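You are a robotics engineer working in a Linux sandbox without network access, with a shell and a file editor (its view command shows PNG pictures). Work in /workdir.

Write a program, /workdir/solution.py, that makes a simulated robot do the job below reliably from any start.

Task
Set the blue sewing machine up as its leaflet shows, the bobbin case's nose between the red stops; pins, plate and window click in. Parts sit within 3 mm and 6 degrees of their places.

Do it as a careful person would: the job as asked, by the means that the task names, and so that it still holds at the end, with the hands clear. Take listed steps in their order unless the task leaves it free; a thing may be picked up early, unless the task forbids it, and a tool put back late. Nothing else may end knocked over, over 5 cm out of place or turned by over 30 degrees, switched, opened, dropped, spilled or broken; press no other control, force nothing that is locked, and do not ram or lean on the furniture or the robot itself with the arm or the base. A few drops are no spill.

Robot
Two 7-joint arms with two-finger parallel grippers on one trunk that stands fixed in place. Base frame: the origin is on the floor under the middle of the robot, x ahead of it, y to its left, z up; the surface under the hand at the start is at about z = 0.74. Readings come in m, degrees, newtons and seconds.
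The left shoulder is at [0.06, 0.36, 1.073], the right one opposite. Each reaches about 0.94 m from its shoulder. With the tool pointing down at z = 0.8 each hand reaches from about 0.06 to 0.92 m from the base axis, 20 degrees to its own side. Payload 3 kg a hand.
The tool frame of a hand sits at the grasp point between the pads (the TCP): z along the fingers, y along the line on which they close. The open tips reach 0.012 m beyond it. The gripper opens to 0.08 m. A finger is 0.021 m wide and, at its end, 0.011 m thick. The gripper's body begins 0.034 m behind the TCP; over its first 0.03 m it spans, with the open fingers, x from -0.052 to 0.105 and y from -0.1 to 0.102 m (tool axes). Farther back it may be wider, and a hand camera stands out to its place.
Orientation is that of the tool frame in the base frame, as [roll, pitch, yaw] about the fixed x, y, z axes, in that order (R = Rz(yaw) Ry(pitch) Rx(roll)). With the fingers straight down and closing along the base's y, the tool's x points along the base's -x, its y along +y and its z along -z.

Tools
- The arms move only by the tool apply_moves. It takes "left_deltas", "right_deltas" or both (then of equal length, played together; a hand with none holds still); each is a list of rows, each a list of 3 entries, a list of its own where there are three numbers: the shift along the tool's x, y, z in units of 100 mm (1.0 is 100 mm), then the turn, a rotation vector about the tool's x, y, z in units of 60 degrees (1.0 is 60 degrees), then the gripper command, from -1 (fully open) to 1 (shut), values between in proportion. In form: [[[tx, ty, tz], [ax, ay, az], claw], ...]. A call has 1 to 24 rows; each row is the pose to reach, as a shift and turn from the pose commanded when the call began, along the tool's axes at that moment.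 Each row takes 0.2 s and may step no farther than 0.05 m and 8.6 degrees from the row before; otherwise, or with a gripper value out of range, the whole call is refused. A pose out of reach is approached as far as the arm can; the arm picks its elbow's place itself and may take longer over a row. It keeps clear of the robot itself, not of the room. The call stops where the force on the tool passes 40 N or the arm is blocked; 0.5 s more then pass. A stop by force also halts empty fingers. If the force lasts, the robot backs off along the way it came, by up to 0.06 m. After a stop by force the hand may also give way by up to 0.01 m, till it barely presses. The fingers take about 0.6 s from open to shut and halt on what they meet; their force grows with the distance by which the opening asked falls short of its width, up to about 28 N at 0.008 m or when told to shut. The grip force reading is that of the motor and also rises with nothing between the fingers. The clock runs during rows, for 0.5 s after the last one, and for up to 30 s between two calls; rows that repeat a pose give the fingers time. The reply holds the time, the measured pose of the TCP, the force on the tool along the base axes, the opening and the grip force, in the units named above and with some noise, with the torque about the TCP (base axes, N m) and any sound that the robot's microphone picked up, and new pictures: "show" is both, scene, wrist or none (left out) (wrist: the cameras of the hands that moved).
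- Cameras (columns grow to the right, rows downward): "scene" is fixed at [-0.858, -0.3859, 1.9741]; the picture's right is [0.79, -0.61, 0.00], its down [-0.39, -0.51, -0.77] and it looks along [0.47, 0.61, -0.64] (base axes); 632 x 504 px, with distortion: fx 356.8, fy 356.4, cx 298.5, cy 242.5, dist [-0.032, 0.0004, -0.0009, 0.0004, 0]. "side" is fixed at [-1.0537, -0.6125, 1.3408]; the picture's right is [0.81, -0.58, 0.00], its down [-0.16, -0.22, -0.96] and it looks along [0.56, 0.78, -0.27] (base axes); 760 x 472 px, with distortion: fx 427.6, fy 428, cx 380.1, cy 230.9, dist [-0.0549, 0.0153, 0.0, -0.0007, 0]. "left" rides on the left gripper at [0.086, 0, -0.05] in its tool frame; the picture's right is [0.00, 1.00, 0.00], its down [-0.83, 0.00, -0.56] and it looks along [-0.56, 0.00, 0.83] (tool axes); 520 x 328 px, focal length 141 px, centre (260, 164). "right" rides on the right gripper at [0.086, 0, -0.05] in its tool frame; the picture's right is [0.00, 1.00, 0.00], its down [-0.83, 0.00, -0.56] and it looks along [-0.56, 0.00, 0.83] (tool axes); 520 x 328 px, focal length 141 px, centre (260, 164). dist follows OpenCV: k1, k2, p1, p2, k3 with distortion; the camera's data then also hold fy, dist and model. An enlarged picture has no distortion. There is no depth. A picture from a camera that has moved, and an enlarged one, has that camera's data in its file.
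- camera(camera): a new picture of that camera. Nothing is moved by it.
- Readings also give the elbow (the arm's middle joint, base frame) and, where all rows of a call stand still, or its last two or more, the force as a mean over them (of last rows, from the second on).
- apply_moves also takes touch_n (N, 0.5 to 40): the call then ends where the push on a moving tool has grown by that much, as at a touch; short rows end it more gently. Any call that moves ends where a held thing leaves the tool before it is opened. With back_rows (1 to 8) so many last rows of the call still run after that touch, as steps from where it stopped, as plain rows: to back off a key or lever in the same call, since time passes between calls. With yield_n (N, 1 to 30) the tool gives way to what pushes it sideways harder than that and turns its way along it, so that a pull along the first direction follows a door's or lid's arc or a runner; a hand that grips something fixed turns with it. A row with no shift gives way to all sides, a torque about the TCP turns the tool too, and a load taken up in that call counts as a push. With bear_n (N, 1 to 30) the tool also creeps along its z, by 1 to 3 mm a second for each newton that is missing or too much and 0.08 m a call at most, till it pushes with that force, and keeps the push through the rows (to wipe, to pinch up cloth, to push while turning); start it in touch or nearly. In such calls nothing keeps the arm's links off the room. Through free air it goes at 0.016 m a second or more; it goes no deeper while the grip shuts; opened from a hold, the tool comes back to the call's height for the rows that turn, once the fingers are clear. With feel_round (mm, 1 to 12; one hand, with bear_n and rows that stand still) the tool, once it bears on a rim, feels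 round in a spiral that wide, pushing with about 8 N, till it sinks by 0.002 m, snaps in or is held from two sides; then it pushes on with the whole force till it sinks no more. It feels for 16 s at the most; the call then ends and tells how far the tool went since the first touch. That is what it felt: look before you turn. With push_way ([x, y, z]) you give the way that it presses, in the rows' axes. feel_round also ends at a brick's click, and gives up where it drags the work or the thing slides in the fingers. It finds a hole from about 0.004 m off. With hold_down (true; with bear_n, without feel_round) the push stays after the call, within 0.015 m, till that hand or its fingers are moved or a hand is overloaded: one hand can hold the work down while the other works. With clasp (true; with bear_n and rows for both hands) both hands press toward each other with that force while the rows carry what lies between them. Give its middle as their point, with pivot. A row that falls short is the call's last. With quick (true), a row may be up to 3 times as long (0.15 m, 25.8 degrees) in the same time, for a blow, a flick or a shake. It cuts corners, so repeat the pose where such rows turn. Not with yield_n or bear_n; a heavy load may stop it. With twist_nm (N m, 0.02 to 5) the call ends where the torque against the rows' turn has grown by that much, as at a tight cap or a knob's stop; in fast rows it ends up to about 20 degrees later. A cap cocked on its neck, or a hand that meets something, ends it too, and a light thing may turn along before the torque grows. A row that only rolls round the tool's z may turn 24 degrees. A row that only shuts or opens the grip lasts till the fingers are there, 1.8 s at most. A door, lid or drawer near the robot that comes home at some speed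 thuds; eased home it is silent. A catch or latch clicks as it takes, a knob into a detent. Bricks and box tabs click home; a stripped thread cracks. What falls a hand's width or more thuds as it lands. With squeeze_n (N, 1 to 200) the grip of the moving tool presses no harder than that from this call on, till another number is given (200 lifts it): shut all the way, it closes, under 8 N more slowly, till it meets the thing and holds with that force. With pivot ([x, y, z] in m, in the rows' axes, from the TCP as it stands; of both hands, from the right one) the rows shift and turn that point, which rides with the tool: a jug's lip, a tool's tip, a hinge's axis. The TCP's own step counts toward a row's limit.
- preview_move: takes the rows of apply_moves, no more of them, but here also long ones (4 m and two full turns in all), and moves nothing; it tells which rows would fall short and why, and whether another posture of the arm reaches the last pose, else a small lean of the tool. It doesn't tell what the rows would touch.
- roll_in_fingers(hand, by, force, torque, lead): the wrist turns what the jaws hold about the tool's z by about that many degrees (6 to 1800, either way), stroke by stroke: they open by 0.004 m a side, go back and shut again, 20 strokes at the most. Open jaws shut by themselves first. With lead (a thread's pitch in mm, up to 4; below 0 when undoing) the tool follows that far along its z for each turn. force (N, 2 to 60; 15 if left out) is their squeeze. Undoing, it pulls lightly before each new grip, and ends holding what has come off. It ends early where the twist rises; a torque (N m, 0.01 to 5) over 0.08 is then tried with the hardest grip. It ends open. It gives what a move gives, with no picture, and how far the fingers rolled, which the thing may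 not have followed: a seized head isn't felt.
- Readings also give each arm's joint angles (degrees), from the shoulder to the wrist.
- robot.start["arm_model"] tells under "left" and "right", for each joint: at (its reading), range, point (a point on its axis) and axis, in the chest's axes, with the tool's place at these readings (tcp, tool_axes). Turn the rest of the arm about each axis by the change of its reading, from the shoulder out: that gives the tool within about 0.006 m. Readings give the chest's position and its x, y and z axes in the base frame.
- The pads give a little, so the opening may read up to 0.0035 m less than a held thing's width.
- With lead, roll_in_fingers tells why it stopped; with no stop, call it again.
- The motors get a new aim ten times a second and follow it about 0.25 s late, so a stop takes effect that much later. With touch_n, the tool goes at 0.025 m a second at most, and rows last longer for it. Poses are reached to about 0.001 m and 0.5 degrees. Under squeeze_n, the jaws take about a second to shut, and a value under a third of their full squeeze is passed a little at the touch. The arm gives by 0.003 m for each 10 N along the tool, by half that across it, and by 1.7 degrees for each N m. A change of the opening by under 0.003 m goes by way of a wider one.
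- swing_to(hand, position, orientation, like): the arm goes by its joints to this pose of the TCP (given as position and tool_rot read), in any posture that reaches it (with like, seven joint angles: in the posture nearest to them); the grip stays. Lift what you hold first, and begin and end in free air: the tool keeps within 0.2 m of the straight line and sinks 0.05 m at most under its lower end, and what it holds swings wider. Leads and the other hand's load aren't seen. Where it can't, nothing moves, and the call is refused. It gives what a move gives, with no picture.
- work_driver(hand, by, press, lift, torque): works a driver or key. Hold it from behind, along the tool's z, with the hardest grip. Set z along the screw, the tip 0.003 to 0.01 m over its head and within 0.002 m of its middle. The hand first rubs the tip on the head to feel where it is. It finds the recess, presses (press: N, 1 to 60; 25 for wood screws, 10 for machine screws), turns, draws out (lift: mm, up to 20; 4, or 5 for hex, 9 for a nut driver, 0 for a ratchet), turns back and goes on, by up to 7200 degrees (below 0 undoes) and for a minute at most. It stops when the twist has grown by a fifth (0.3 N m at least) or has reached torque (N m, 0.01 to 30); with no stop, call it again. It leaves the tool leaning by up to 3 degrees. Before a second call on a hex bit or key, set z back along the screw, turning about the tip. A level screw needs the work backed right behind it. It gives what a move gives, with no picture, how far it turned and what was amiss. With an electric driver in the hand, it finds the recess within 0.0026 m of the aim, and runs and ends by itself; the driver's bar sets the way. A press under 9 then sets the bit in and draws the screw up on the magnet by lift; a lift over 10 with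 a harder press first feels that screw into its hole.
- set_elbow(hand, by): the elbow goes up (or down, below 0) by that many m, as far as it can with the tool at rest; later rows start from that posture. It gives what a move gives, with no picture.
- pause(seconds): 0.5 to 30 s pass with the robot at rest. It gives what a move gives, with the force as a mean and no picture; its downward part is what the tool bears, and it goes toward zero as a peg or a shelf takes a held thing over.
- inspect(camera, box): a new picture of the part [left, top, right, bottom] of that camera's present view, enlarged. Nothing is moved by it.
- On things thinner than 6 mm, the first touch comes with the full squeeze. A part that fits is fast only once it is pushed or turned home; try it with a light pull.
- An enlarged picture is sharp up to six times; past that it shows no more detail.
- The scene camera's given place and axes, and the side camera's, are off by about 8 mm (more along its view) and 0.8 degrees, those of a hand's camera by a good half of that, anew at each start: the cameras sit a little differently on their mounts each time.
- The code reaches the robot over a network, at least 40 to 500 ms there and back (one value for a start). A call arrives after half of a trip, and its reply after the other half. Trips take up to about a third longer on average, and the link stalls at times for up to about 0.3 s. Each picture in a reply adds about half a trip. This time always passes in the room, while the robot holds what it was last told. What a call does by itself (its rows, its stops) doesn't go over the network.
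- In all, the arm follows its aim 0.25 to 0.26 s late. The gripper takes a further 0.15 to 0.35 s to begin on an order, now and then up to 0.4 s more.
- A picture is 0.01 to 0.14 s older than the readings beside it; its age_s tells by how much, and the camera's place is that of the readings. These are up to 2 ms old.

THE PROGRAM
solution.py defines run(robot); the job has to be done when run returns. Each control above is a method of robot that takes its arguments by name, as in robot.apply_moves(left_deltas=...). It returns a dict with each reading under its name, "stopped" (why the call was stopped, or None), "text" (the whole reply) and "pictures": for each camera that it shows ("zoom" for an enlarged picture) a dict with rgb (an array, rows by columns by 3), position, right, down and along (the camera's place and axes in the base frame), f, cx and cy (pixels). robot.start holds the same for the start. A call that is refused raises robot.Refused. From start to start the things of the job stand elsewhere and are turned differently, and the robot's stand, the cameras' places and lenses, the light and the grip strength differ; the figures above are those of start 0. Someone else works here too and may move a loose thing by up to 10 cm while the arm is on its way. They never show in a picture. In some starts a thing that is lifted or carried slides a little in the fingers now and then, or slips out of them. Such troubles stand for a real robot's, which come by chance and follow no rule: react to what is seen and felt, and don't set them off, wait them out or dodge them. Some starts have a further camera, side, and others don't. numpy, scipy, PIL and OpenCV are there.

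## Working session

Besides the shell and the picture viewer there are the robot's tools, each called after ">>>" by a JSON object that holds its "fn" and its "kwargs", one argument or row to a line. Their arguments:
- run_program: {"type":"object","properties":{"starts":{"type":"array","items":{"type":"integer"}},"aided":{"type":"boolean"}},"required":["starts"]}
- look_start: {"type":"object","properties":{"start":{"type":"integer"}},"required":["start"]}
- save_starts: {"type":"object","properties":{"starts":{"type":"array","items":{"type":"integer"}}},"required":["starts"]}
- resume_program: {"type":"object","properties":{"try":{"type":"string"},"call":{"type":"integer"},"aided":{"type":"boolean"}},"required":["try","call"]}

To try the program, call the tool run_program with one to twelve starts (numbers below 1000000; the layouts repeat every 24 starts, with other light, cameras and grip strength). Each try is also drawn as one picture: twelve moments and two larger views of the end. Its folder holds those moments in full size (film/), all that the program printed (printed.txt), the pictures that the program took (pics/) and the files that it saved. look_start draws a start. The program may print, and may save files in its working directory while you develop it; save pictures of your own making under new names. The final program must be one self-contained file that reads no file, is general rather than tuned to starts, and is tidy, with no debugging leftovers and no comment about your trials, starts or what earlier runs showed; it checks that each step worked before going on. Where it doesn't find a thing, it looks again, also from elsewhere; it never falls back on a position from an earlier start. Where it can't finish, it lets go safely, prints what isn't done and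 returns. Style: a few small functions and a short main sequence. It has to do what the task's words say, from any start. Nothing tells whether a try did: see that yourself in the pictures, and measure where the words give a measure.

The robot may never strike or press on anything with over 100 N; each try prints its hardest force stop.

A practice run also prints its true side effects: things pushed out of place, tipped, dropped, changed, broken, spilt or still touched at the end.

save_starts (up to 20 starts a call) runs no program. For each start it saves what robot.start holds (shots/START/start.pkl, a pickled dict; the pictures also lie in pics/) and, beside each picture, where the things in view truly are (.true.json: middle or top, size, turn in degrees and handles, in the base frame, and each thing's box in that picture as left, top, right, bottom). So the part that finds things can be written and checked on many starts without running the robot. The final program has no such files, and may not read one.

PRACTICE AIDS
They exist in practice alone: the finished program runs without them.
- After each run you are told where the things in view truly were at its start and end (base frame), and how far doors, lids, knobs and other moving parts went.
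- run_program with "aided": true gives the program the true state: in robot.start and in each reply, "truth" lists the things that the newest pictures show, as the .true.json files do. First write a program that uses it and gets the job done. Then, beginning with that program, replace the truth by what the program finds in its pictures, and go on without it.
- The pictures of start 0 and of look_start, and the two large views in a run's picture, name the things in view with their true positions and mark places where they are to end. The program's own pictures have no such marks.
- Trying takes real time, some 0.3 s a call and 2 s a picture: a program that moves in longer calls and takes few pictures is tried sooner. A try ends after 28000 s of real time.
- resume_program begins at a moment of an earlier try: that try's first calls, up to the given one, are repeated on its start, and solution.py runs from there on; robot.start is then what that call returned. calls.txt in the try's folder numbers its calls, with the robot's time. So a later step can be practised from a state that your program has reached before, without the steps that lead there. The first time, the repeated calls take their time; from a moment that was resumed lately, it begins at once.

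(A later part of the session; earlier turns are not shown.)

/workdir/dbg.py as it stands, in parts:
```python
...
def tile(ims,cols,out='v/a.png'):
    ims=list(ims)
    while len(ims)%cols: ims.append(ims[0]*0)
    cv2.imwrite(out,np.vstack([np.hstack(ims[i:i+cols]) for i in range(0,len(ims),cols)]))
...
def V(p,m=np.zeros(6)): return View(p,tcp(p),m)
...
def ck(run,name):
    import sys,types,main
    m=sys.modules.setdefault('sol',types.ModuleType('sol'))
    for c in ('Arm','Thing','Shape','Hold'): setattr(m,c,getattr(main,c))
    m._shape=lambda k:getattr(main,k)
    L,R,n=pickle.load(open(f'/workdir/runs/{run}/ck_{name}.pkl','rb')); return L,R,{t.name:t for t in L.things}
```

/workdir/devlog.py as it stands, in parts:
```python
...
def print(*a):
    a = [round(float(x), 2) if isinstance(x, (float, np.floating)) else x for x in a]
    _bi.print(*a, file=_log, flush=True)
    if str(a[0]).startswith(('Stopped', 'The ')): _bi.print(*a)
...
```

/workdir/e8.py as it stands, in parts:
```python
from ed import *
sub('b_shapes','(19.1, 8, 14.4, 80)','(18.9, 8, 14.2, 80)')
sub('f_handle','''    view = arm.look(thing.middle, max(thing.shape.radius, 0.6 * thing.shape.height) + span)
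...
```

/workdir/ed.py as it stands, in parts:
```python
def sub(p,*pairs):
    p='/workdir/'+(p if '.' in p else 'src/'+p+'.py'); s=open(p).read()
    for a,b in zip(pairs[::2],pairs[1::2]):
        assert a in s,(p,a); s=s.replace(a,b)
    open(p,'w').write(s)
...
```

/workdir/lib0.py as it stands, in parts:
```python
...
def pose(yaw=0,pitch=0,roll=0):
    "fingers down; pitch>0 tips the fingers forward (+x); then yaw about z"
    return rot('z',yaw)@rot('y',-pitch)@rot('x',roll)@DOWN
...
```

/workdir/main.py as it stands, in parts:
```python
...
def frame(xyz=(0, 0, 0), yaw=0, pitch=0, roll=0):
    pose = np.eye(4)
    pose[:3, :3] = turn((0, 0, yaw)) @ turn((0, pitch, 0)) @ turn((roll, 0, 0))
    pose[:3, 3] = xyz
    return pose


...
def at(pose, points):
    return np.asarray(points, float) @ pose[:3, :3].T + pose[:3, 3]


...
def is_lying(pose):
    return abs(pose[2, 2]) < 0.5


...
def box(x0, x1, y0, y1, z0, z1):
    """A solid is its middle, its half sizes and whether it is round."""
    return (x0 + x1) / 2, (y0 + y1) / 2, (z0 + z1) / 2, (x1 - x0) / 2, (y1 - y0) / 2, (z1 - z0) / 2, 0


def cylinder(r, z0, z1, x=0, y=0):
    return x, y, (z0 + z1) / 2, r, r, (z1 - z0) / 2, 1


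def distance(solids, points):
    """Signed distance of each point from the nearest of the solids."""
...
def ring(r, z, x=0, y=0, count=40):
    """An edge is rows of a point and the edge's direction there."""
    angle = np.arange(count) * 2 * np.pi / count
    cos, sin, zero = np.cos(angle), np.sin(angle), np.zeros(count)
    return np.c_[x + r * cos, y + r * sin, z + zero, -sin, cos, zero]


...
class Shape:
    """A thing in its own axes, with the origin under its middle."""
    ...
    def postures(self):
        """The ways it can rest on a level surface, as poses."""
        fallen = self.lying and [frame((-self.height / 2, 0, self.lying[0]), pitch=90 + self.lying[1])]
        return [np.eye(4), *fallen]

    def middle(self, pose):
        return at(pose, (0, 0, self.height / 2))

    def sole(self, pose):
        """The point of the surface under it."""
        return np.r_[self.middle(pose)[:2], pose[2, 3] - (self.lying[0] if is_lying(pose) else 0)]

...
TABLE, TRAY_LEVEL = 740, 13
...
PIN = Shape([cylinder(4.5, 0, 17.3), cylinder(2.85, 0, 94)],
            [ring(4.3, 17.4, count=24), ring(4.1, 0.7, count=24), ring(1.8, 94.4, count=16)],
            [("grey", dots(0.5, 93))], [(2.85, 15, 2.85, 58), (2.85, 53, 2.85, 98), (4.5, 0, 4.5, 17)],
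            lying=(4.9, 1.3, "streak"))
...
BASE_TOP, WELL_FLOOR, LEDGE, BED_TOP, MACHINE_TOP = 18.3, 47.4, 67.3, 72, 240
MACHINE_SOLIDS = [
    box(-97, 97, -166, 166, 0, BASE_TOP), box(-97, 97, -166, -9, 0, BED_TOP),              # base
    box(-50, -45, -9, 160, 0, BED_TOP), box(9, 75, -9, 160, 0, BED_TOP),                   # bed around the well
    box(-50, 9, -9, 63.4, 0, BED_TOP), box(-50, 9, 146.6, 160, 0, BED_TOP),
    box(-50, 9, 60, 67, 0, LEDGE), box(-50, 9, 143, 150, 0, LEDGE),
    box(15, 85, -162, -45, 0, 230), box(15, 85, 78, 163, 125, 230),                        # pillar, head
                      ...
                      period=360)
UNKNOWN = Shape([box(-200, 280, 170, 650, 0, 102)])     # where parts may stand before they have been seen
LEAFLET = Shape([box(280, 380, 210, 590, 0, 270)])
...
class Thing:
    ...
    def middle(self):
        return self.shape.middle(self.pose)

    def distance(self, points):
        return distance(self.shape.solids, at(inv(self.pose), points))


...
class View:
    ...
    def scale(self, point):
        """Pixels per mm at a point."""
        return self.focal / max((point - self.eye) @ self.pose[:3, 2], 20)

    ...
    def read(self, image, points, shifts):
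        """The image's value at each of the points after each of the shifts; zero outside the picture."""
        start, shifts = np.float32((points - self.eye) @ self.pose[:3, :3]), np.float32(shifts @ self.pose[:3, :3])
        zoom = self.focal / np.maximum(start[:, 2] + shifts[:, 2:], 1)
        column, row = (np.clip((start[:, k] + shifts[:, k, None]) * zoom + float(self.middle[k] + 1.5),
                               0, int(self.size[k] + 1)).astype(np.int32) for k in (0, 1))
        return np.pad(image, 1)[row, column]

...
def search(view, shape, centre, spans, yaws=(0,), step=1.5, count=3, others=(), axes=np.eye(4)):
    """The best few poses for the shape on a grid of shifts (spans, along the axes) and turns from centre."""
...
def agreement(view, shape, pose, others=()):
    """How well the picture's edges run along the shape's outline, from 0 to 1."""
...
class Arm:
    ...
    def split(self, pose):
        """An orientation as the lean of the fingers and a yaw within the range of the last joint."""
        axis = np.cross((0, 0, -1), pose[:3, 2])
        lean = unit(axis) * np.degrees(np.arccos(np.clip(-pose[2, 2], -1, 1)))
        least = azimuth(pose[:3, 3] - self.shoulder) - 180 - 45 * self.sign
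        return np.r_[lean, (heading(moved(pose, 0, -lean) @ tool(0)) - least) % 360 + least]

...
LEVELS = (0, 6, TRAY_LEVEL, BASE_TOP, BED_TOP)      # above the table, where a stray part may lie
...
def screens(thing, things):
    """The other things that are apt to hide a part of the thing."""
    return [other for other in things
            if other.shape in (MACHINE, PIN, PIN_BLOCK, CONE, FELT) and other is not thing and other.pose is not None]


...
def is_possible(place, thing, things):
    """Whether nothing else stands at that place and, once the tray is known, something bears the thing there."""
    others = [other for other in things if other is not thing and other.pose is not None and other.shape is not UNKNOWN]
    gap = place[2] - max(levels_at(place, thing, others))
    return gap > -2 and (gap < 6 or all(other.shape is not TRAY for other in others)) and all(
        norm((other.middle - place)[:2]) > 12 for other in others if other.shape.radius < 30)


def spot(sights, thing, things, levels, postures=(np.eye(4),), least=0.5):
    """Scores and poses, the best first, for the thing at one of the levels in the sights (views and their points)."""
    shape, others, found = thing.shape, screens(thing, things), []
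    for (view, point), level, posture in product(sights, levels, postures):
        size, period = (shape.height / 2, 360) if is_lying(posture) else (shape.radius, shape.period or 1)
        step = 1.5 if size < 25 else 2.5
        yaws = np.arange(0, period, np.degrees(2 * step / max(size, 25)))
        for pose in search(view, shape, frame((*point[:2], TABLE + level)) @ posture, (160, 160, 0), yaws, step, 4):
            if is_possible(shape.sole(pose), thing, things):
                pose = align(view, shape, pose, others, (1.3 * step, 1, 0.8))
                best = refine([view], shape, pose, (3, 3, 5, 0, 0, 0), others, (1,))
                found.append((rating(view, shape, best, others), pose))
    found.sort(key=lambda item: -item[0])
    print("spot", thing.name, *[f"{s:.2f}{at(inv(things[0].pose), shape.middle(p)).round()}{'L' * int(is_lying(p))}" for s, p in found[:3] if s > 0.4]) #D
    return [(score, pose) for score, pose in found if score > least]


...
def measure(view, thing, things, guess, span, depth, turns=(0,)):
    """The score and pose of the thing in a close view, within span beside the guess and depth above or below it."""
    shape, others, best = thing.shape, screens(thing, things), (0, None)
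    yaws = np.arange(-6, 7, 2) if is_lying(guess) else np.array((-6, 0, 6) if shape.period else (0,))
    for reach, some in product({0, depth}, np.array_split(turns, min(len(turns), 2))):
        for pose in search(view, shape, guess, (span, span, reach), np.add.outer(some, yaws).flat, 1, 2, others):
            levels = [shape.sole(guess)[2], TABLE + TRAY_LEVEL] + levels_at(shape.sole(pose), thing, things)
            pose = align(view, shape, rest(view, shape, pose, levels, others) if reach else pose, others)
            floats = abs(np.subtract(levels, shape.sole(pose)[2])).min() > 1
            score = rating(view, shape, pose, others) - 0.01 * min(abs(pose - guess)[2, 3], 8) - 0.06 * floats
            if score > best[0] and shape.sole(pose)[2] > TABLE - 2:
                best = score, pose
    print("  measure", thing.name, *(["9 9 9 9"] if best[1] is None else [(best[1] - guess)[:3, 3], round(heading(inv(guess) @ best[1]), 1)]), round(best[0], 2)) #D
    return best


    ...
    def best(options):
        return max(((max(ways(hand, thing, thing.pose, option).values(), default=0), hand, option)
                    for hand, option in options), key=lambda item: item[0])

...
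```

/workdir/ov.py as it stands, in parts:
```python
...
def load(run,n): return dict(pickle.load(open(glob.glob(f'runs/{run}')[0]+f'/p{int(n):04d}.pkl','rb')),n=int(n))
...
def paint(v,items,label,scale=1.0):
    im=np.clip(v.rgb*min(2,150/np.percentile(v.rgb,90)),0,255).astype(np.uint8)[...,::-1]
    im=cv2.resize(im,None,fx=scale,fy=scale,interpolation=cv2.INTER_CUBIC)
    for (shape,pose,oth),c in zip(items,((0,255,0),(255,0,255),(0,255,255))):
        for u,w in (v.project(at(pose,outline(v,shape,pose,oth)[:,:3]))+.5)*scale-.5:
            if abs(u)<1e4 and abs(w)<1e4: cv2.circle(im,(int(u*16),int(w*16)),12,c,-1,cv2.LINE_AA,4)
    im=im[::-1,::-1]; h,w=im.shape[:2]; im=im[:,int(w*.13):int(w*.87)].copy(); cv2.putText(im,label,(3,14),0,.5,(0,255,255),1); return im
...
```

```bash
cd /workdir && cat src/g_steps.py src/h_main.py; cat build.sh devlog.py d1.py; cat ed.py
```

```text
# ---------------------------------------------------------------- the steps

@dataclass
class Step:
    """How one part is fitted."""
    name: str
    side: str
    seat: tuple           # in the machine's axes
    hold: Hold
    entry: float          # how high above the seat the part must come in
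    leave: float          # and where the fingers let it go,
    gap: float            # opening this far a side
    ways: tuple = ()      # the ways to hold it there; if none are given, any that have room
    lean: float = 0       # of the part as it goes in
    shy: float = 0        # how far toward the robot it keeps on the way in
    press: Press = None
    clicks: bool = False
    inside: str = ""      # the part on which it is centred


INTO_WELL, CAMERA_UP = ((0, 27, (0, 0, 0)),), (-35, -27, -45)
ON_FELT = MACHINE_TOP + 4
PIN_BY_TOP = Hold(6, 79, (40, 30), gap=8)
PIN_BY_FOOT = Hold(6, 26, (60,), offsets=((5, 0, 0),))
LYING_PIN = Hold(6, 72, (-90, -82, -75), offsets=((2.7, 0, 0),), edge=-10.5)
PIN_PRESS = Press(94, tilt=10, sway=(1, 1, 0))
FELT_BY_RIM = Hold(46, 0.3, (0, -5, -10), gap=4)
STEPS = [
    Step("hook", "left", (*WELL, WELL_FLOOR), Hold(42, 4.5, (27,), gap=4), 18, 9.5, 1.5, INTO_WELL,
         shy=2.5, press=Press(10, 14, drag=(-4, 0))),
    Step("bobbin case", "left", (*WELL, WELL_FLOOR + 4),
         Hold(30, 4.3, (27,), tuple(a + b for a in (0, 180) for b in range(-45, 46, 15)), gap=4, edge=5), 11, 3.2, 2.5, INTO_WELL,
         press=Press(10.6, 8, sway=(2, 2, 12))),
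    Step("wound bobbin", "left", (*WELL, WELL_FLOOR + 6.8), Hold(20.4, 3.8, (27,), edge=5), 11, 4.3, 3, INTO_WELL,
         press=Press(11.2), inside="bobbin case"),
    # One finger goes into the plate's hole, the other onto its short edge.
    Step("plate", "left", (*WELL, LEDGE), Hold(25, 0.5, (27,), (0, 180), ((0, 28, 0), (0, -28, 0)), 4), 9, 5.3, 2,
         ((0, 27, (0, 28, 0)), (0, 27, (0, -28, 0))), press=Press(5, 36, sway=(2.5, 0, 0), drag=(0, 3.5)), clicks=True),
    Step("window", "left", (*WELL, LEDGE + 2.5), Hold(22, 3, (27,), (0, 180), edge=5), 6, 2.5, 4, INTO_WELL,
         press=Press(10, tilt=33), clicks=True),
    # The attachment leans forward, or the hand would meet the machine's arm.
    Step("attachment", "left", (*PEGS, BASE_TOP + 1.7), Hold(42.3, 42.6, (0, 10), (90, 270), ((30, 0, 0), (40, 0, 0))),
         14, 6, 12, ((270, 10, (40, 0, 0)), (270, 0, (30, 0, 0))), lean=10, press=Press(51.9)),
    Step("right pin", "right", (*RIGHT_HOLE, MACHINE_TOP - 18), PIN_BY_FOOT, 21, 3, 6, press=PIN_PRESS, clicks=True),
    Step("left pin", "right", (*LEFT_HOLE, MACHINE_TOP - 18), PIN_BY_FOOT, 21, 3, 6, press=PIN_PRESS, clicks=True),
    Step("left felt", "right", (*LEFT_HOLE, MACHINE_TOP), FELT_BY_RIM, 79, 35, 4),
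    Step("right felt", "right", (*RIGHT_HOLE, MACHINE_TOP), FELT_BY_RIM, 79, 35, 4),
    Step("spool", "right", (*RIGHT_HOLE, ON_FELT), Hold(27, 30, CAMERA_UP), 75, 1, 4),
    Step("cone", "right", (*LEFT_HOLE, ON_FELT), Hold(28, 75, CAMERA_UP), 75, 1, 4),
    Step("bare bobbin", "right", (*WINDER, MACHINE_TOP + 2.8), Hold(20.4, 2.4, CAMERA_UP), 19, 1, 4,
         press=Press(12, 10, yaw=60, sway=(1, 1, 0))),
    Step("spool holder", "right", (*RIGHT_HOLE, ON_FELT + 56.5), Hold(16, 3.9, CAMERA_UP), 18.5, 1, 4)]


def ways_in(arm, part, step, seat, hold):
    """The ways in which the arm can hold the part as it goes to its seat."""
    return dict.fromkeys(step.ways, 12) or ways(arm, part, raised(seat, step.leave + 8), hold,
                                                step.entry + 10 - step.leave)


def take_pin(arm, pin, step, seat):
    """The handier hand takes the pin by its top. If that is the other hand, this one takes it over near its foot."""
    _, helper, by_top = handiest(arm.other, pin, PIN_BY_TOP)
    there = ways_in(arm, pin, step, seat, by_top) if helper is arm else ways(helper, pin, pin.pose, by_top)
    if not pick(helper, pin, by_top, there):
        raise Trouble(f"neither hand can get at the {pin.name}")
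    if helper is not arm:
        there = ways_in(arm, pin, step, seat, step.hold)
        hand_over(helper, step.hold, step.hold.grip(*max(there, key=there.get)))


def bring(arm, part, step, seat):
    """Fetches the part and lets it go at its seat."""
    if part.shape is PIN and not is_lying(part.pose):
        take_pin(arm, part, step, seat)
    else:
        hold = LYING_PIN if part.shape is PIN else step.hold
        fetch(arm, part, hold, ways_in(arm, part, step, seat, hold))
    lower(arm, seat @ frame((-step.lean / 10, 0, 0), pitch=-step.lean), step.entry, step.leave, step.shy)
    let_go(arm, seat, step.gap, max(step.entry, part.shape.height) - step.hold.height - step.leave + 12)


def is_at(part, seat, within):
    """Whether the part is that near to its seat, and turned like it."""
    period = part.shape.period
    error = (heading(inv(seat) @ part.pose) + period / 2) % period - period / 2 if period else 0
    x, y, z = (part.pose - seat)[:3, 3]
    return max(np.hypot(x, y), abs(z) / 3, abs(error) / 4) < within and not is_lying(part.pose)


def finish(arm, part, step, seat, clicks):
    """Makes sure that the part is home, by pressing on it, by a look or both."""
    if step.press and not (step.clicks and arm.clicks > clicks):
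        press(arm, part, seat, step.press, clicks + step.clicks)
        part.pose = seat
    if part.shape is CASE:
        face(arm, part, arm.pose)
    if part.shape is CASE or not step.press:
        look_at(arm, part, 5)
        if not is_at(part, seat, 2):
            raise Trouble(f"the {part.name} does not sit right")


# ---------------------------------------------------------------- the main sequence

def set_aside(arm):
    """Sets the held thing down on a free place of the table; a pin is laid down."""
    posture = frame(yaw=heading(arm.held.pose))
    if arm.held.shape is PIN:
        posture = raised(PIN.postures[1], 14) @ frame(yaw=-bearing(arm.grip))
    for place, yaw in product(islice(free_places(arm.things, arm.held, [posture]), 8), (0, 45, -45, 90, -90, 180)):
        place = arm.held.shape.turned(place, yaw)
        hand = place @ inv(arm.grip)
        if arm.clearance(hand) > 2 and arm.travel(raised(hand, 25), [hand]):
            return put_down(arm, place)
    raise Trouble(f"there is no place to set the {arm.held.name} down")


def withdraw(arm):
    """Empties the hand and parks it."""
    if arm.held and arm.width < 2:
        arm.held = None
    for _ in range(5):
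        if arm.clearance(arm.pose) < 6 and arm.clearance(raised(arm.pose, 20)) >= arm.clearance(arm.pose) - 1:
            arm.touch(raised(arm.pose, 20), 8, 4)
    if arm.held:
        set_aside(arm)
    arm.park()


def recover(arm, trouble, *things):
    print(f"Trying again: {trouble}.")
    withdraw(arm)
    withdraw(arm.other)
    for thing in things:
        find_again(arm, thing)


def prepare(action, arm, *things):
    """Does something to the things that makes a later step possible; tries again if it goes wrong."""
    for _ in range(3):
        try:
            return action(arm, *things)
        except Trouble as trouble:
            recover(arm, trouble, *things[::-1])


def carry_out(arm, part, step, seat):
    """Does one step. If something goes wrong, finds the part anew and tries again."""
    clicks, refit, part.seat = arm.clicks, False, seat
    for _ in range(7):
        try:
            if refit or not is_at(part, seat, 4 if step.press else 2):
                refit = False
                bring(arm, part, step, seat)
            refit = True
            return finish(arm, part, step, seat, clicks)
        except Trouble as trouble:
            recover(arm, trouble, part)
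    raise Trouble(f"the {part.name} could not be fitted")


def seat_of(step, parts):
    seat = parts["machine"].pose @ frame(step.seat)
    return moved(seat, (parts[step.inside].pose - seat)[:3, 3] * (1, 1, 0)) if step.inside else seat


def run(robot):
    things, steps = [], list(STEPS)
    arms = {side: Arm(robot, side, things) for side in ("left", "right")}
    arms["left"].other, arms["right"].other = arms["right"], arms["left"]
    try:
        parts = find_parts(arms["left"], arms["right"])
        prepare(clear_well, arms["left"], parts["cone"])
        for step in STEPS:
            if step.name == "right pin":
                prepare(push_out, arms["right"], parts["spool"], parts["cone"])
            carry_out(arms[step.side], parts[step.name], step, seat_of(step, parts))
            steps.remove(step)
    except Trouble as trouble:
        print(f"Stopped: {trouble}. Not fitted: {', '.join(step.name for step in steps)}.")
    for arm in arms.values():
        try:
            withdraw(arm)
        except Trouble as trouble:
            print(f"The {arm.side} hand stays where it is: {trouble}.")
#!/bin/bash
cd /workdir; cat src/*.py > main.py
if [ $# -eq 0 ]; then grep -v '#D$' main.py > solution.py; else cat main.py ${@} > solution.py; fi; python3 -m py_compile solution.py
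import pickle as _pk, time as _time, builtins as _bi, traceback as _tb
np.set_printoptions(suppress=True, linewidth=170, precision=2)
_log = open('log.txt', 'w')
def print(*a):
    a = [round(float(x), 2) if isinstance(x, (float, np.floating)) else x for x in a]
    _bi.print(*a, file=_log, flush=True)
    if str(a[0]).startswith(('Stopped', 'The ')): _bi.print(*a)
class Spy:
    "logs every picture with its readings"
    def __init__(s, r, n=0): s.r, s.n, s.start, s.Refused, s.last = r, n, r.start, r.Refused, r.start
    def __getattr__(s, name):
        def call(**kw):
            rep = getattr(s.r, name)(**kw); s.n += 1
            if 'left_position' in rep: s.last = rep
            for k, p in rep.get('pictures', {}).items():
                arm = ARMS.get(kw.get('camera', k))
                extra = dict(mount=arm.mount, things={t.name: t.pose for t in arm.things}, held=arm.held and arm.held.name) if arm else {}
                _pk.dump(dict(p, cam=kw.get('camera', k), rep={a: b for a, b in s.last.items() if a != 'pictures'}, truth=rep.get('truth'), **extra), open(f'p{s.n:04d}.pkl', 'wb'))
                print(f'   [{s.n}] pic')
            note = ' / '.join(l for l in rep['text'].split('\n') if not l.startswith(('clock', 'left_', 'right_', 'chest', 'left joints', 'right joints', 'truth', 'stops so far', 'hardest press')))
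            if name not in ('inspect', 'camera') and note and not (name == 'preview_move' and 'short' not in note): print(f'   [{s.n}] ' + note.replace('the force on the tool changed by as much as was asked', 'touch').split('; the commanded')[0][:200])
            if 'passed its limit' in rep['text'] or 'blocked' in rep['text']:
                for k in ('left', 'right'):
                    if k + '_deltas' in kw: print('   at', 1000 * np.array(rep[k + '_position']), rep[k + '_tool_rot'], 'F', rep[k + '_force'], 'T', rep[k + '_wrist_torque'], 'J', rep[k + '_joint angles'], 'E', rep[k + '_elbow'])
            return rep
        return call
ARMS = {}
_init = Arm.__init__
def _new(self, robot, side, things): _init(self, robot, side, things); ARMS[side] = self
Arm.__init__ = _new
def dump(name):
    left, right = ARMS['left'], ARMS['right']; robot = left.robot
    left.robot = right.robot = None
    _pk.dump((left, right, robot.n), open(f"ck_{name.replace(' ', '')}.pkl", "wb"))
    left.robot = right.robot = robot
    print(f"== {name}: call {robot.n}, clock {robot.last['clock']:.0f}, cpu {_time.process_time():.0f}")
def restore(path, robot):
    left, right, n = _pk.load(open(path, "rb"))
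    robot = Spy(robot, n)
    for arm in left, right: arm.robot = robot; arm.note(robot.start); ARMS[arm.side] = arm
    return left, right, {t.name: t for t in left.things}
import sys as _sys, types as _types
_m = _sys.modules.setdefault('sol', _types.ModuleType('sol'))
for _c in (Arm, Thing, Shape, Hold): _c.__module__ = 'sol'; setattr(_m, _c.__name__, _c)
SHAPES = {k: v for k, v in globals().items() if isinstance(v, Shape)}
Shape.__reduce__ = lambda s: (_shape, ([k for k, v in SHAPES.items() if v is s][0],))
def _shape(k): return SHAPES[k]
_shape.__module__ = 'sol'; _m._shape = _shape
_carry_out, _run = carry_out, run
def carry_out(arm, part, *a):
    dump(part.name); _carry_out(arm, part, *a)
_free = prepare
def prepare(*a):
    dump('push' if a[0] is push_out else 'clear'); _free(*a)
def run(robot):
    _run(Spy(robot)); dump('end')
def resume(robot, run, name, last=None):
    left, right, T = restore(f"/workdir/runs/{run}/ck_{name.replace(' ', '')}.pkl", robot)
    names = [s.name for s in STEPS]
    try:
        if name == 'push': prepare(push_out, right, T['spool'], T['cone']); name = 'right pin'
        for step in STEPS[names.index(name):names.index(last) + 1 if last else None]:
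            carry_out(ARMS[step.side], T[step.name], step, seat_of(step, T))
    except Trouble as trouble: print('Stopped:', trouble)
    withdraw(left); withdraw(right); dump('end')
def sub(p,*pairs):
    p='/workdir/'+(p if '.' in p else 'src/'+p+'.py'); s=open(p).read()
    for a,b in zip(pairs[::2],pairs[1::2]):
        assert a in s,(p,a); s=s.replace(a,b)
    open(p,'w').write(s)
def redef(p,name,new):
    "replaces a top-level function (or method, if new is indented)"
    import re
    p='/workdir/'+(p if '.' in p else 'src/'+p+'.py'); s=open(p).read(); ind=re.match(' *',name).group()
    m=re.search(r'^'+ind+r'def '+name.strip()+r'\(.*?(?=\n+'+ind+r'\S|\n+\S|\n*\Z)',s,re.S|re.M); assert m,name
    open(p,'w').write(s[:m.start()]+new.strip('\n')+s[m.end():])
```

```bash
cd /workdir && cat lg.sh; W=170 ./lg.sh 063_start157 "right pin" end | head -150; cat ov.py; cat t76.py; cat dbg.py
```

```text
#!/bin/bash
# lg.sh run from [to] : part of a log without the noise
awk -v a="== $2" -v b="== ${3:-zzzz}" 'index($0,a)==1{p=1} index($0,b)==1{p=0} p' runs/$1/log.txt | grep -v -E "^ +\[[0-9]+\] (stopped in row [0-9]+ \([a-z]+ hand\): touch)$" | awk '/^ +\[[0-9]+\] pic$/{printf "%s", $1; next} {print}' | cut -c1-${W:-170}
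== right pin: call 262, clock 429, cpu 56
  left way (0, 40, (0, 0, 0)) 12.0 (0, 40, (0, 0, 0)) 12.0
[265]  measure right pin [-1.09  0.04  0.  ] 0.0 0.82
  width 4.6
   [273] stopped in row 15 (left hand): the held thing left the tool
Trying again: the right pin slipped out of the fingers.
  swing left 1 [-71.4, -15.9, 58.3, 117.0, 14.0, 71.8, -18.8]
[280]spot right pin 0.49[-17. 366.   4.]L 0.48[-26. 386.   4.]L 0.45[-21. 377.   4.]L
[283]spot right pin 0.48[200. 463.   4.]L
[286]spot right pin 0.53[-16. 366.   4.]L 0.49[-24. 383.   4.]L 0.47[-31. 398.   4.]L
[289]  measure right pin [-40.71  86.28   0.  ] -0.0 0.55
[292]spot right pin 0.53[-17. 367.   4.]L 0.47[-22. 377.   4.]L 0.46[-26. 387.   4.]L
[295]spot right pin 0.56[-16. 365.   4.]L 0.47[-24. 383.   4.]L 0.43[-22. 374.   4.]L
[300]spot right pin 0.77[-49. 119.  76.]L 0.51[-27. 164.  22.]L 0.46[ 23. 171.  47.]
[303]  measure right pin [  5.43  -2.78 -19.06] 0.0 0.7
Trying again: neither hand can get at the right pin.
[308]spot right pin 0.75[-48.  74.  76.]L 0.70[-48.  58.  76.]L 0.63[-48.  92.  76.]L
[311]  measure right pin [  2.1    8.98 -16.77] 0.0 0.67
Trying again: neither hand can get at the right pin.
[316]spot right pin 0.64[-48.  82.  76.]L 0.54[-48.  63.  76.]L 0.49[-48.  91.  76.]L
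[319]  measure right pin [  1.45   9.98 -12.03] 0.0 0.75
Trying again: neither hand can get at the right pin.
  swing right 1 [30.1, -10.2, -35.6, 117.6, -6.0, 71.0, -2.8]
[325]spot right pin 0.47[97. 98. 22.]L
[330]spot right pin 0.66[-20.  89.  22.]L 0.64[-50.  91.  76.]L 0.61[-20. 128.  22.]L
[333]  measure right pin [7.32 5.12 0.  ] 0.0 0.99
Trying again: neither hand can get at the right pin.
[338]spot right pin 0.73[-38.  89.  22.]L 0.72[-38. 107.  22.]L 0.59[-49.  79.  76.]L
[341]  measure right pin [3.95 6.   0.  ] 0.0 0.76
Trying again: neither hand can get at the right pin.
[346]spot right pin 0.77[-38.  95.  22.]L 0.63[-38. 120.  22.]L 0.61[-49.  81.  76.]L
[349]  measure right pin [ 1.49 98.93  0.  ] 0.0 0.75
Trying again: neither hand can get at the right pin.
[354]spot right pin 0.79[-38.  95.  22.]L 0.74[-38. 112.  22.]L 0.63[-38.  83.  22.]L
[357]  measure right pin [2.86 9.97 0.  ] 0.0 0.74
Stopped: the right pin could not be fitted. Not fitted: right pin, left pin, left felt, right felt, spool, cone, bare bobbin, spool holder.
"ov.py run:n:thing ... : crops with the noted pose (green) and, for held things, the best fit (magenta)"
import sys
from dbg import *
import main
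SH=dict(PARTS,**{'left pin':PIN,'right pin':PIN})
def load(run,n): return dict(pickle.load(open(glob.glob(f'runs/{run}')[0]+f'/p{int(n):04d}.pkl','rb')),n=int(n))
def pads_of(p):
    half=1000*p['rep'][p['cam']+'_gripper_width']/2+.5
    return [Thing("", Shape([box(-9, 9, half, half + 15, -34, 12), box(-9, 9, -half - 15, -half, -34, 12)]), tcp(p))]
def paint(v,items,label,scale=1.0):
    im=np.clip(v.rgb*min(2,150/np.percentile(v.rgb,90)),0,255).astype(np.uint8)[...,::-1]
    im=cv2.resize(im,None,fx=scale,fy=scale,interpolation=cv2.INTER_CUBIC)
    for (shape,pose,oth),c in zip(items,((0,255,0),(255,0,255),(0,255,255))):
        for u,w in (v.project(at(pose,outline(v,shape,pose,oth)[:,:3]))+.5)*scale-.5:
            if abs(u)<1e4 and abs(w)<1e4: cv2.circle(im,(int(u*16),int(w*16)),12,c,-1,cv2.LINE_AA,4)
    im=im[::-1,::-1]; h,w=im.shape[:2]; im=im[:,int(w*.13):int(w*.87)].copy(); cv2.putText(im,label,(3,14),0,.5,(0,255,255),1); return im
if __name__=='__main__':
    ims=[]
    for a in sys.argv[1:]:
        run,n,*name=a.split(':'); p=load(run.replace('_','_start'),n); v=V(p,p['mount']); name=(name or [p['held']])[0]; items=[]
        if name:
            name=[k for k in SH if k.startswith(name) or k.endswith(name)][0]; sh,pose=SH[name],p['things'][name]
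            if pose is None: pass
            elif p['held']==name: o=pads_of(p); items=[(sh,pose,o),(sh,best_fit(v,sh,pose,tcp(p),o),o)]
            else: items=[(sh,pose,())]
        ims.append(cv2.resize(paint(v,items,a),(385,328)))
    tile(ims,min(4,len(ims)))
from ov import *
import re,sys,time
from multiprocessing import Pool
main.print=lambda *a:None
import inspect
exec(inspect.getsource(spot).replace('def spot','def spot2').replace('score > 0.5','score > 0.3'),main.__dict__); spot2=main.spot2
def cases(runs):
    for run in runs:
        t=open(f'runs/{run}/log.txt').read()
        for m in re.finditer(r'DROP (\w+ pin).*?FOUND.*?TRUE (.*?)\n',t,re.S):
            ns=[int(n) for n in re.findall(r'\[(\d+)\] pic\nspot',m[0])]
            yield run,m[1],ns,m[2]
def one(c):
    run,name,ns,true=c; L,R,T=ck(run,name.replace(' ','')); out=f'{run} {name} {true}'
    for n in ns[:int(sys.argv[2])]:
        p=load(run,n); v=V(p,p['mount'])
        for t in L.things: t.pose=p['things'][t.name]
        if 'tray' in T: T['tray'].shape=TRAY
        M=inv(T['machine'].pose)
        ray=v.pose[:3,:3]@np.r_[(v.size/2-v.middle)/v.focal,1]; point=v.eye+ray*(TABLE-v.eye[2])/ray[2]
        t0=time.time(); f=spot2([(v,point)],T[name],L.things,LEVELS,PIN.postures)
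        out+=f'\n   {n} {time.time()-t0:.0f}s '+' '.join(f"{s:.2f}{at(M,PIN.middle(q)).round().astype(int).tolist()}{'L'*int(is_lying(q))}" for s,q in f[:4])
    return out
if __name__=='__main__':
    with Pool(2) as P:
        for r in P.imap(one,list(cases([d[5:] for d in sorted(glob.glob(f'runs/{sys.argv[1]}*'))]))): print(r)
"dev helpers"
import pickle,cv2,numpy as np
from main import *
def metre_mount(f):
    m=np.load(f); return np.r_[m[:3]*1000,np.degrees(m[3:])]
def draw(view,items,scale=2,flip=True,label=None):
    im=np.clip(view.rgb,0,255).astype(np.uint8)[...,::-1]
    im=cv2.resize(im,None,fx=scale,fy=scale,interpolation=cv2.INTER_CUBIC)
    for shape,pose in items:
        e=outline(view,shape,pose)
        for u,v in (view.project(at(pose,e[:,:3]))+.5)*scale-.5:
            if abs(u)<1e4 and abs(v)<1e4: cv2.circle(im,(int(u*16),int(v*16)),12,(0,255,0),-1,cv2.LINE_AA,4)
    if flip: im=im[::-1,::-1].copy()
    if label: cv2.putText(im,label,(3,14),0,.5,(0,255,255),1)
    return im
def tile(ims,cols,out='v/a.png'):
    ims=list(ims)
    while len(ims)%cols: ims.append(ims[0]*0)
    cv2.imwrite(out,np.vstack([np.hstack(ims[i:i+cols]) for i in range(0,len(ims),cols)]))
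def load_pic(run,n):
    import json,glob
    f=glob.glob(f'{run}/pics/{n:03d}_*.json')[0]
    d=json.load(open(f)); d['rgb']=cv2.imread(f[:-5]+'.png')[...,::-1]
    return d
import glob
np.set_printoptions(suppress=True,linewidth=170,precision=2)
LAY=pickle.load(open('/workdir/layouts.pkl','rb'))
def pics(run):
    return [dict(pickle.load(open(f,'rb')),n=int(f[-8:-4])) for f in sorted(glob.glob(run+'/p[0-9]*.pkl'))]
def tcp(p):
    k=p['cam']; r,pp,y=p['rep'][k+'_tool_rot']; return frame(1000*np.array(p['rep'][k+'_position']),y,pp,r)
def V(p,m=np.zeros(6)): return View(p,tcp(p),m)
def state(name):
    import sys,types,main
    m=sys.modules.setdefault('sol',types.ModuleType('sol'))
    for c in ('Arm','Thing','Shape','Hold'): setattr(m,c,getattr(main,c))
    m._shape=lambda k:getattr(main,k)
    return pickle.load(open(f'/workdir/ck/{name}.pkl','rb'))
def ck(run,name):
    import sys,types,main
    m=sys.modules.setdefault('sol',types.ModuleType('sol'))
    for c in ('Arm','Thing','Shape','Hold'): setattr(m,c,getattr(main,c))
    m._shape=lambda k:getattr(main,k)
    L,R,n=pickle.load(open(f'/workdir/runs/{run}/ck_{name}.pkl','rb')); return L,R,{t.name:t for t in L.things}
```

```bash
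cd /workdir && cat > t90.py <<'E'
from ov import *
import sys
main.print=lambda *a:None
run='063_start157'; L,R,T=ck(run,'rightpin'); ims=[]
for n in (280,289,300,303,333,341):
    p=load(run,n); v=V(p,p['mount'])
    ims.append(paint(v,[],str(n),1.3))
tile(ims,3)
E
python3 t90.py; ls runs | tr '\n' ' '
```

```text
003_start0 004_start0 005_start0 006_start0 007_start0 008_start0 009_start0 009_start1 009_start2 009_start3 010_start1 010_start3 010_start4 010_start5 010_start6 010_start7 010_start8 010_start9 011_start0 012_start0 013_start0 014_start0 015_start0 016_start0 017_start0 018_start0 019_start0 020_start0 021_start0 022_start0 023_start0 024_start0 025_start0 026_start0 027_start0 028_start0 029_start0 030_start0 031_start0 031_start2 031_start3 031_start5 032_start0 032_start2 032_start3 032_start5 033_start5 034_start0 034_start3 034_start5 035_start0 035_start3 035_start5 036_start3 037_start3 038_start0 039_start10 039_start26 039_start31 040_start32 040_start33 040_start35 040_start37 040_start38 040_start47 041_start32 042_start32 043_start0 044_start21 044_start6 045_start54 045_start60 045_start62 045_start66 046_start54 046_start60 046_start62 046_start66 047_start28 047_start60 047_start62 047_start66 048_start60 049_start28 050_start25 050_start41 050_start45 050_start64 050_start71 050_start84 051_start0 052_start0 053_start108 053_start49 053_start88 054_start86 054_start88 054_start93 054_start95 055_start112 055_start117 055_start119 056_start0 056_start2 056_start3 057_start5 057_start7 057_start9 058_start100 058_start113 058_start114 058_start132 059_start114 060_start145 060_start146 060_start150 060_start158 061_start2 061_start3 062_start10 062_start8 063_start148 063_start155 063_start156 063_start157 063_start162 
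```

View /workdir/v/a.png

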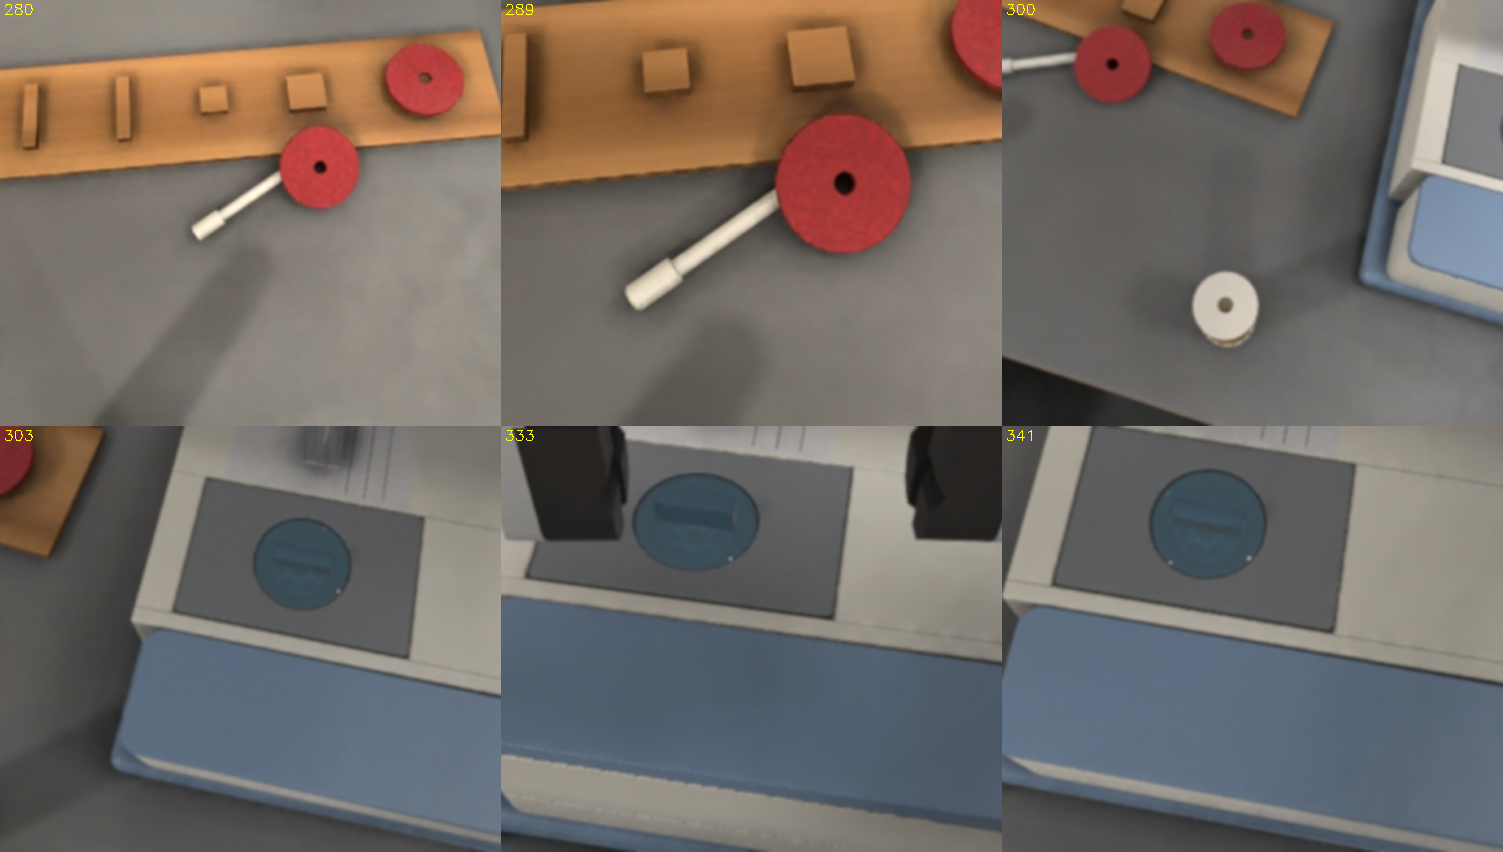

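```bash
cd /workdir && python3 - <<'E'
from ed import *
sub('b_shapes','''UNKNOWN = Shape(''','''# Where nothing can lie, though the narrow front rim of the bed looks like a pin.
MACHINE_INSIDE = MACHINE_SOLIDS + [box(-50, 9, 60, 150, 0, WELL_FLOOR), box(-54, -38, 30, 170, 0, BED_TOP + 8)]
UNKNOWN = Shape(''')
sub('e_find','''def spot(sights''','''def is_on_machine_edge(shape, pose, machine):
    """Whether what looks like a fallen thing there can only be an edge of the machine."""
    return is_lying(pose) and distance(MACHINE_INSIDE, at(inv(machine.pose), shape.middle(pose))) < 0


def spot(sights''',
'''            if is_possible(shape.sole(pose), thing, things):
''','''            if is_possible(shape.sole(pose), thing, things) and not is_on_machine_edge(shape, pose, things[0]):
''',
'''            if score > best[0] and shape.sole(pose)[2] > TABLE - 2:
''','''            if score > best[0] and shape.sole(pose)[2] > TABLE - 2 and not is_on_machine_edge(shape, pose, things[0]):
''')
E
./build.sh devlog.py d1.py
cat > t91.py <<'E'
"lying-pin false positives in old search pictures"
from ov import *
import re,sys,time
from multiprocessing import Pool
main.print=lambda *a:None
def cases(runs):
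    for run in runs:
        t=open(f'runs/{run}/log.txt').read()
        for n in re.findall(r'\[(\d+)\] pic\nspot',t.split('== hook')[-1] if '== hook' in t else t.split('== ',1)[1]): yield run,int(n)
def one(c):
    run,n=c; L,R,T=ck(run,'rightpin'); p=load(run,n); v=V(p,p['mount'])
    for t in L.things: t.pose=p['things'][t.name]
    M=inv(T['machine'].pose); pin=T['right pin']; was=pin.pose
    ray=v.pose[:3,:3]@np.r_[(v.size/2-v.middle)/v.focal,1]; out=f'{run} {n}'
    for z,lv in ((TABLE,LEVELS),(TABLE+MACHINE_TOP,(MACHINE_TOP,MACHINE_TOP+4))):
        point=v.eye+ray*(z-v.eye[2])/ray[2]
        if z>TABLE and T['machine'].distance(point)>3: continue
        f=spot([(v,point)],pin,L.things,lv,PIN.postures,0.3)
        out+=' '+' '.join(f"{s:.2f}{at(M,PIN.middle(q)).round().astype(int).tolist()}{'L'*int(is_lying(q))}" for s,q in f[:3] if s>.4)
    return out
if __name__=='__main__':
    with Pool(2) as P:
        for r in P.imap(one,list(cases(sys.argv[1:]))): print(r,flush=True)
E
time python3 t91.py 063_start157 060_start158
```

```text
063_start157 100 
063_start157 280 0.51[-17, 366, 4]L 0.51[-24, 383, 4]L 0.43[-31, 399, 4]L
063_start157 283 0.48[199, 478, 4]L 0.46[202, 508, 4]L
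063_start157 286 0.53[-16, 366, 4]L 0.49[-24, 383, 4]L 0.46[-31, 398, 4]L
063_start157 292 0.53[-17, 367, 4]L 0.50[-24, 383, 4]L 0.44[-30, 400, 4]L
063_start157 295 0.57[-16, 364, 4]L 0.46[-24, 383, 4]L 0.45[-182, 382, 4]L
063_start157 300 0.51[-27, 164, 22]L 0.45[23, 171, 47] 0.44[-54, 164, 22]L
063_start157 308 
063_start157 316 
063_start157 325 0.54[96, 89, 22]L 0.48[97, 101, 22]L 
063_start157 330 
063_start157 338 
063_start157 346 
063_start157 354 
060_start158 74 0.69[-2, 164, 22]L 0.57[-20, 164, 22]L 0.57[13, 164, 22]L
060_start158 483 0.68[-54, 164, 22]L
060_start158 486 0.65[-3, 167, 22]L 0.54[-20, 167, 22]L 0.52[27, 271, 47]
060_start158 489 0.42[-183, 363, 4]L
060_start158 494 0.56[-23, 163, 22]L 0.47[8, 163, 22]L 0.47[23, 172, 47]
060_start158 497 
060_start158 502 
060_start158 507 
060_start158 510  
060_start158 513 0.48[228, 288, 4]L 0.44[227, 278, 4]L
060_start158 518 
060_start158 521 0.56[230, 278, 4]L 0.45[227, 263, 4]L
060_start158 524 
060_start158 529 0.64[63, 42, 76]L
060_start158 532 0.67[237, 241, 4]L 0.42[245, 240, 4]L
060_start158 535 0.45[118, -242, 4]L 0.41[109, -242, 4]L 
060_start158 541 
060_start158 546 0.41[82, 715, 4]L
060_start158 551  
060_start158 554 
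real	1m47.277s
user	3m30.906s
sys	0m1.887s
```

```bash
cd /workdir && cat > t92.py <<'E'
"foot score of lying pins in close looks"
from ov import *
import re,sys,time
from multiprocessing import Pool
main.print=lambda *a:None
main.is_on_machine_edge=lambda *a:False
FOOT=Shape([cylinder(4.5,0,17.3)],[ring(4.1,0.7,count=24)],[],[(4.5,0,4.5,17)],lying=PIN.lying)
def cases():
    for run in sorted(glob.glob('runs/0[56]*')):
        run=run[5:]
        try: t=open(f'runs/{run}/log.txt').read()
        except: continue
        for m in re.finditer(r'spot (\w+ pin) (\S+)\[(.*?)\]L.*\n(?:.*\n){0,2}? +\[(\d+)\] pic\n  measure \1 (.*)',t):
            yield run,m[1],int(m[4]),[float(x) for x in m[3].split()],m[5]
def one(c):
    run,name,n,xyz,txt=c
    try: L,R,T=ck(run,'rightpin')
    except Exception as e: return f'{run} no ck'
    p=load(run,n); v=V(p,p['mount'])
    for t in L.things: t.pose=p['things'][t.name]
    M=T['machine'].pose; pin=T[name]; pin.pose=None
    ray=v.pose[:3,:3]@np.r_[(v.size/2-v.middle)/v.focal,1]; z=TABLE+xyz[2]; point=v.eye+ray*(z-v.eye[2])/ray[2]
    g=search(v,PIN,frame((*point[:2],z-4.9))@PIN.postures[1],(20,20,0),range(0,360,3),1.5,1)
    if not g: return f'{run} {n} none'
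    s,q=measure(v,pin,L.things,g[0],10,14,(0,180))
    if q is None: return f'{run} {n} none'
    o=screens(pin,L.things)
    return f'{run} {n} {txt[-5:]} now {s:.2f} {at(inv(M),PIN.middle(q)).round()} foot {agreement(v,FOOT,q,o):.2f} scale {v.scale(q[:3,3]):.1f}'
if __name__=='__main__':
    with Pool(2) as P:
        for r in P.imap(one,list(cases())): print(r,flush=True)
E
time python3 t92.py
```

```text
Traceback (most recent call last):
  File "/workdir/t92.py", line 31, in <module>
    for r in P.imap(one,list(cases())): print(r,flush=True)
                        ~~~~^^^^^^^^^
  File "/workdir/t92.py", line 14, in cases
    yield run,m[1],int(m[4]),[float(x) for x in m[3].split()],m[5]
                              ~~~~~^^^
ValueError: could not convert string to float: '47.]'

real	0m0.437s
user	0m0.548s
sys	0m0.059s
```

```bash
cd /workdir && sed -i 's/(\\S+)\\\[(.\*?)\\\]L/(\\S+)\\[([^\\]]*?)\\]L/' t92.py && grep -n finditer t92.py && time python3 t92.py
```

```text
13:        for m in re.finditer(r'spot (\w+ pin) (\S+)\[([^\]]*?)\]L.*\n(?:.*\n){0,2}? +\[(\d+)\] pic\n  measure \1 (.*)',t):
056_start0 123 none
056_start0 179  0.74 now 0.90 [ -8. 281.   3.] foot 0.97 scale 2.2
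056_start0 187  0.77 now 0.90 [ -8. 281.   3.] foot 0.97 scale 2.2
056_start0 195  0.78 now 0.91 [ -8. 281.   3.] foot 0.97 scale 2.2
056_start0 203  0.75 now 0.89 [ -9. 281.   4.] foot 0.97 scale 2.2
056_start0 211  0.77 now 0.91 [ -8. 281.   3.] foot 0.97 scale 2.2
056_start2 127  0.62 now 0.49 [221. 264.  21.] foot 0.18 scale 2.4
056_start2 169  0.71 now 0.87 [ 24. 292.  10.] foot 0.98 scale 2.1
056_start2 177  0.72 now 0.88 [ 23. 292.  10.] foot 0.98 scale 2.1
056_start2 185  0.72 now 0.87 [ 24. 291.  10.] foot 0.98 scale 2.1
056_start2 194 0 0.7 now 0.87 [ 24. 291.  10.] foot 0.98 scale 2.1
056_start2 202  0.71 now 0.86 [ 24. 291.  10.] foot 0.98 scale 2.1
056_start3 86  0.62 now 0.73 [-40. 405.   3.] foot 0.08 scale 2.4
056_start3 121  0.62 now 0.69 [-12.  99.  21.] foot 0.00 scale 2.3
056_start3 166  0.69 now 0.83 [-59. 375.   3.] foot 0.82 scale 2.2
056_start3 174  0.68 now 0.82 [-59. 375.   3.] foot 0.83 scale 2.2
056_start3 182  0.67 now 0.85 [-59. 375.   3.] foot 0.86 scale 2.2
056_start3 190 0 0.7 now 0.84 [-59. 375.   3.] foot 0.88 scale 2.2
056_start3 198 0 0.7 now 0.84 [-59. 375.   4.] foot 0.86 scale 2.2
057_start5 304  0.59 now 0.58 [  7. 165.  21.] foot 0.60 scale 2.1
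057_start5 312  0.53 now 0.68 [-45. 100.  61.] foot 0.88 scale 2.1
057_start5 320  0.54 now 0.72 [-45. 116.  60.] foot 0.90 scale 2.2
057_start5 328 9 0.5 now 0.72 [-46.  92.  63.] foot 0.80 scale 2.2
057_start5 340  0.56 now 0.68 [-45. 116.  60.] foot 0.79 scale 2.2
057_start5 348 9 0.5 now 0.52 [-44. 102.  56.] foot 0.59 scale 2.1
057_start5 359 9 0.5 now 0.74 [-45.  93.  62.] foot 0.80 scale 2.2
057_start5 391 9 0.5 now 0.47 [233. 394.   3.] foot 0.33 scale 2.3
057_start5 421  0.56 now 0.59 [ 19. 164.  21.] foot 0.77 scale 2.0
057_start5 429  0.58 now 0.72 [-46. 102.  63.] foot 0.83 scale 2.2
057_start5 437 9 0.5 now 0.75 [-46.  93.  63.] foot 0.79 scale 2.2
057_start5 456  0.55 now 0.71 [-45. 101.  62.] foot 0.83 scale 2.2
057_start5 464  0.61 now 0.78 [-46.  93.  64.] foot 0.79 scale 2.2
057_start5 472 9 0.5 now 0.76 [-45.  93.  62.] foot 0.86 scale 2.2
057_start5 483  0.57 now 0.73 [-45. 102.  60.] foot 0.95 scale 2.1
057_start5 491 9 0.5 now 0.79 [-45.  92.  62.] foot 0.86 scale 2.2
057_start5 502  0.66 now 0.72 [-45. 115.  60.] foot 0.90 scale 2.2
057_start7 360  0.88 now 0.94 [ 72.  44. 243.] foot 0.84 scale 2.5
057_start7 389  0.86 now 0.92 [ 72.  44. 243.] foot 0.85 scale 2.5
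057_start9 273  0.76 now 0.90 [-32. 127.  75.] foot 0.87 scale 2.4
057_start9 281  0.77 now 0.91 [-32. 127.  75.] foot 0.85 scale 2.4
057_start9 292  0.67 now 0.76 [-122.  177.    3.] foot 0.75 scale 2.4
057_start9 301  0.69 now 0.79 [-122.  177.    3.] foot 0.83 scale 2.4
057_start9 309  0.67 now 0.77 [-121.  176.    3.] foot 0.78 scale 2.4
057_start9 317  0.65 now 0.77 [-122.  176.    3.] foot 0.77 scale 2.4
057_start9 325  0.68 now 0.79 [-121.  176.    3.] foot 0.80 scale 2.4
057_start9 333  0.68 now 0.77 [-122.  176.    3.] foot 0.78 scale 2.4
057_start9 360 9 0.5 now 0.10 [448. 430.   3.] foot 0.17 scale 2.4
057_start9 382 9 0.5 now 0.49 [237. 273.   3.] foot 0.46 scale 2.2
057_start9 396 9 0.5 now 0.42 [420. 309.   3.] foot 0.20 scale 2.1
057_start9 411 9 0.5 now 0.38 [293. 330.   3.] foot -0.00 scale 1.6
057_start9 424 9 0.5 now 0.50 [210. 278.  40.] foot 0.06 scale 2.8
057_start9 433 9 0.5 now 0.47 [236. 557.   3.] foot 0.60 scale 2.3
057_start9 441  0.52 now 0.79 [-45. 103.  59.] foot 0.97 scale 2.1
057_start9 449  0.71 now 0.76 [-46.  93.  64.] foot 0.78 scale 2.2
057_start9 457  0.58 now 0.70 [-36. 115.  22.] foot 0.00 scale 1.8
057_start9 465  0.53 now 0.66 [-36. 109.  22.] foot 0.19 scale 1.8
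057_start9 473 9 0.5 now 0.74 [-45.  91.  62.] foot 0.79 scale 2.2
057_start9 481  0.55 now 0.77 [-45. 103.  60.] foot 0.98 scale 2.1
057_start9 489 9 0.5 now 0.34 [98. 87. 21.] foot 0.12 scale 2.4
057_start9 497  0.57 now 0.72 [-45. 115.  62.] foot 0.79 scale 2.2
063_start157 289  0.55 now 0.55 [-17. 367.   3.] foot 0.95 scale 2.4
063_start157 303 0 0.7 now 0.10 [-34. 128.   3.] foot 0.58 scale 1.7
063_start157 311  0.67 now 0.78 [-45.  93.  60.] foot 0.85 scale 2.2
063_start157 319  0.75 now 0.80 [-45.  93.  61.] foot 0.84 scale 2.2
063_start157 333  0.99 now 0.83 [-12. 112.  21.] foot 0.95 scale 2.3
063_start157 341  0.76 now 0.77 [-35. 112.  21.] foot 0.85 scale 2.3
063_start157 349  0.75 now 0.71 [-34.  94.  21.] foot 0.84 scale 2.3
063_start157 357  0.74 now 0.77 [-35.  94.  21.] foot 0.00 scale 2.3
real	1m33.352s
user	3m2.969s
sys	0m2.136s
```

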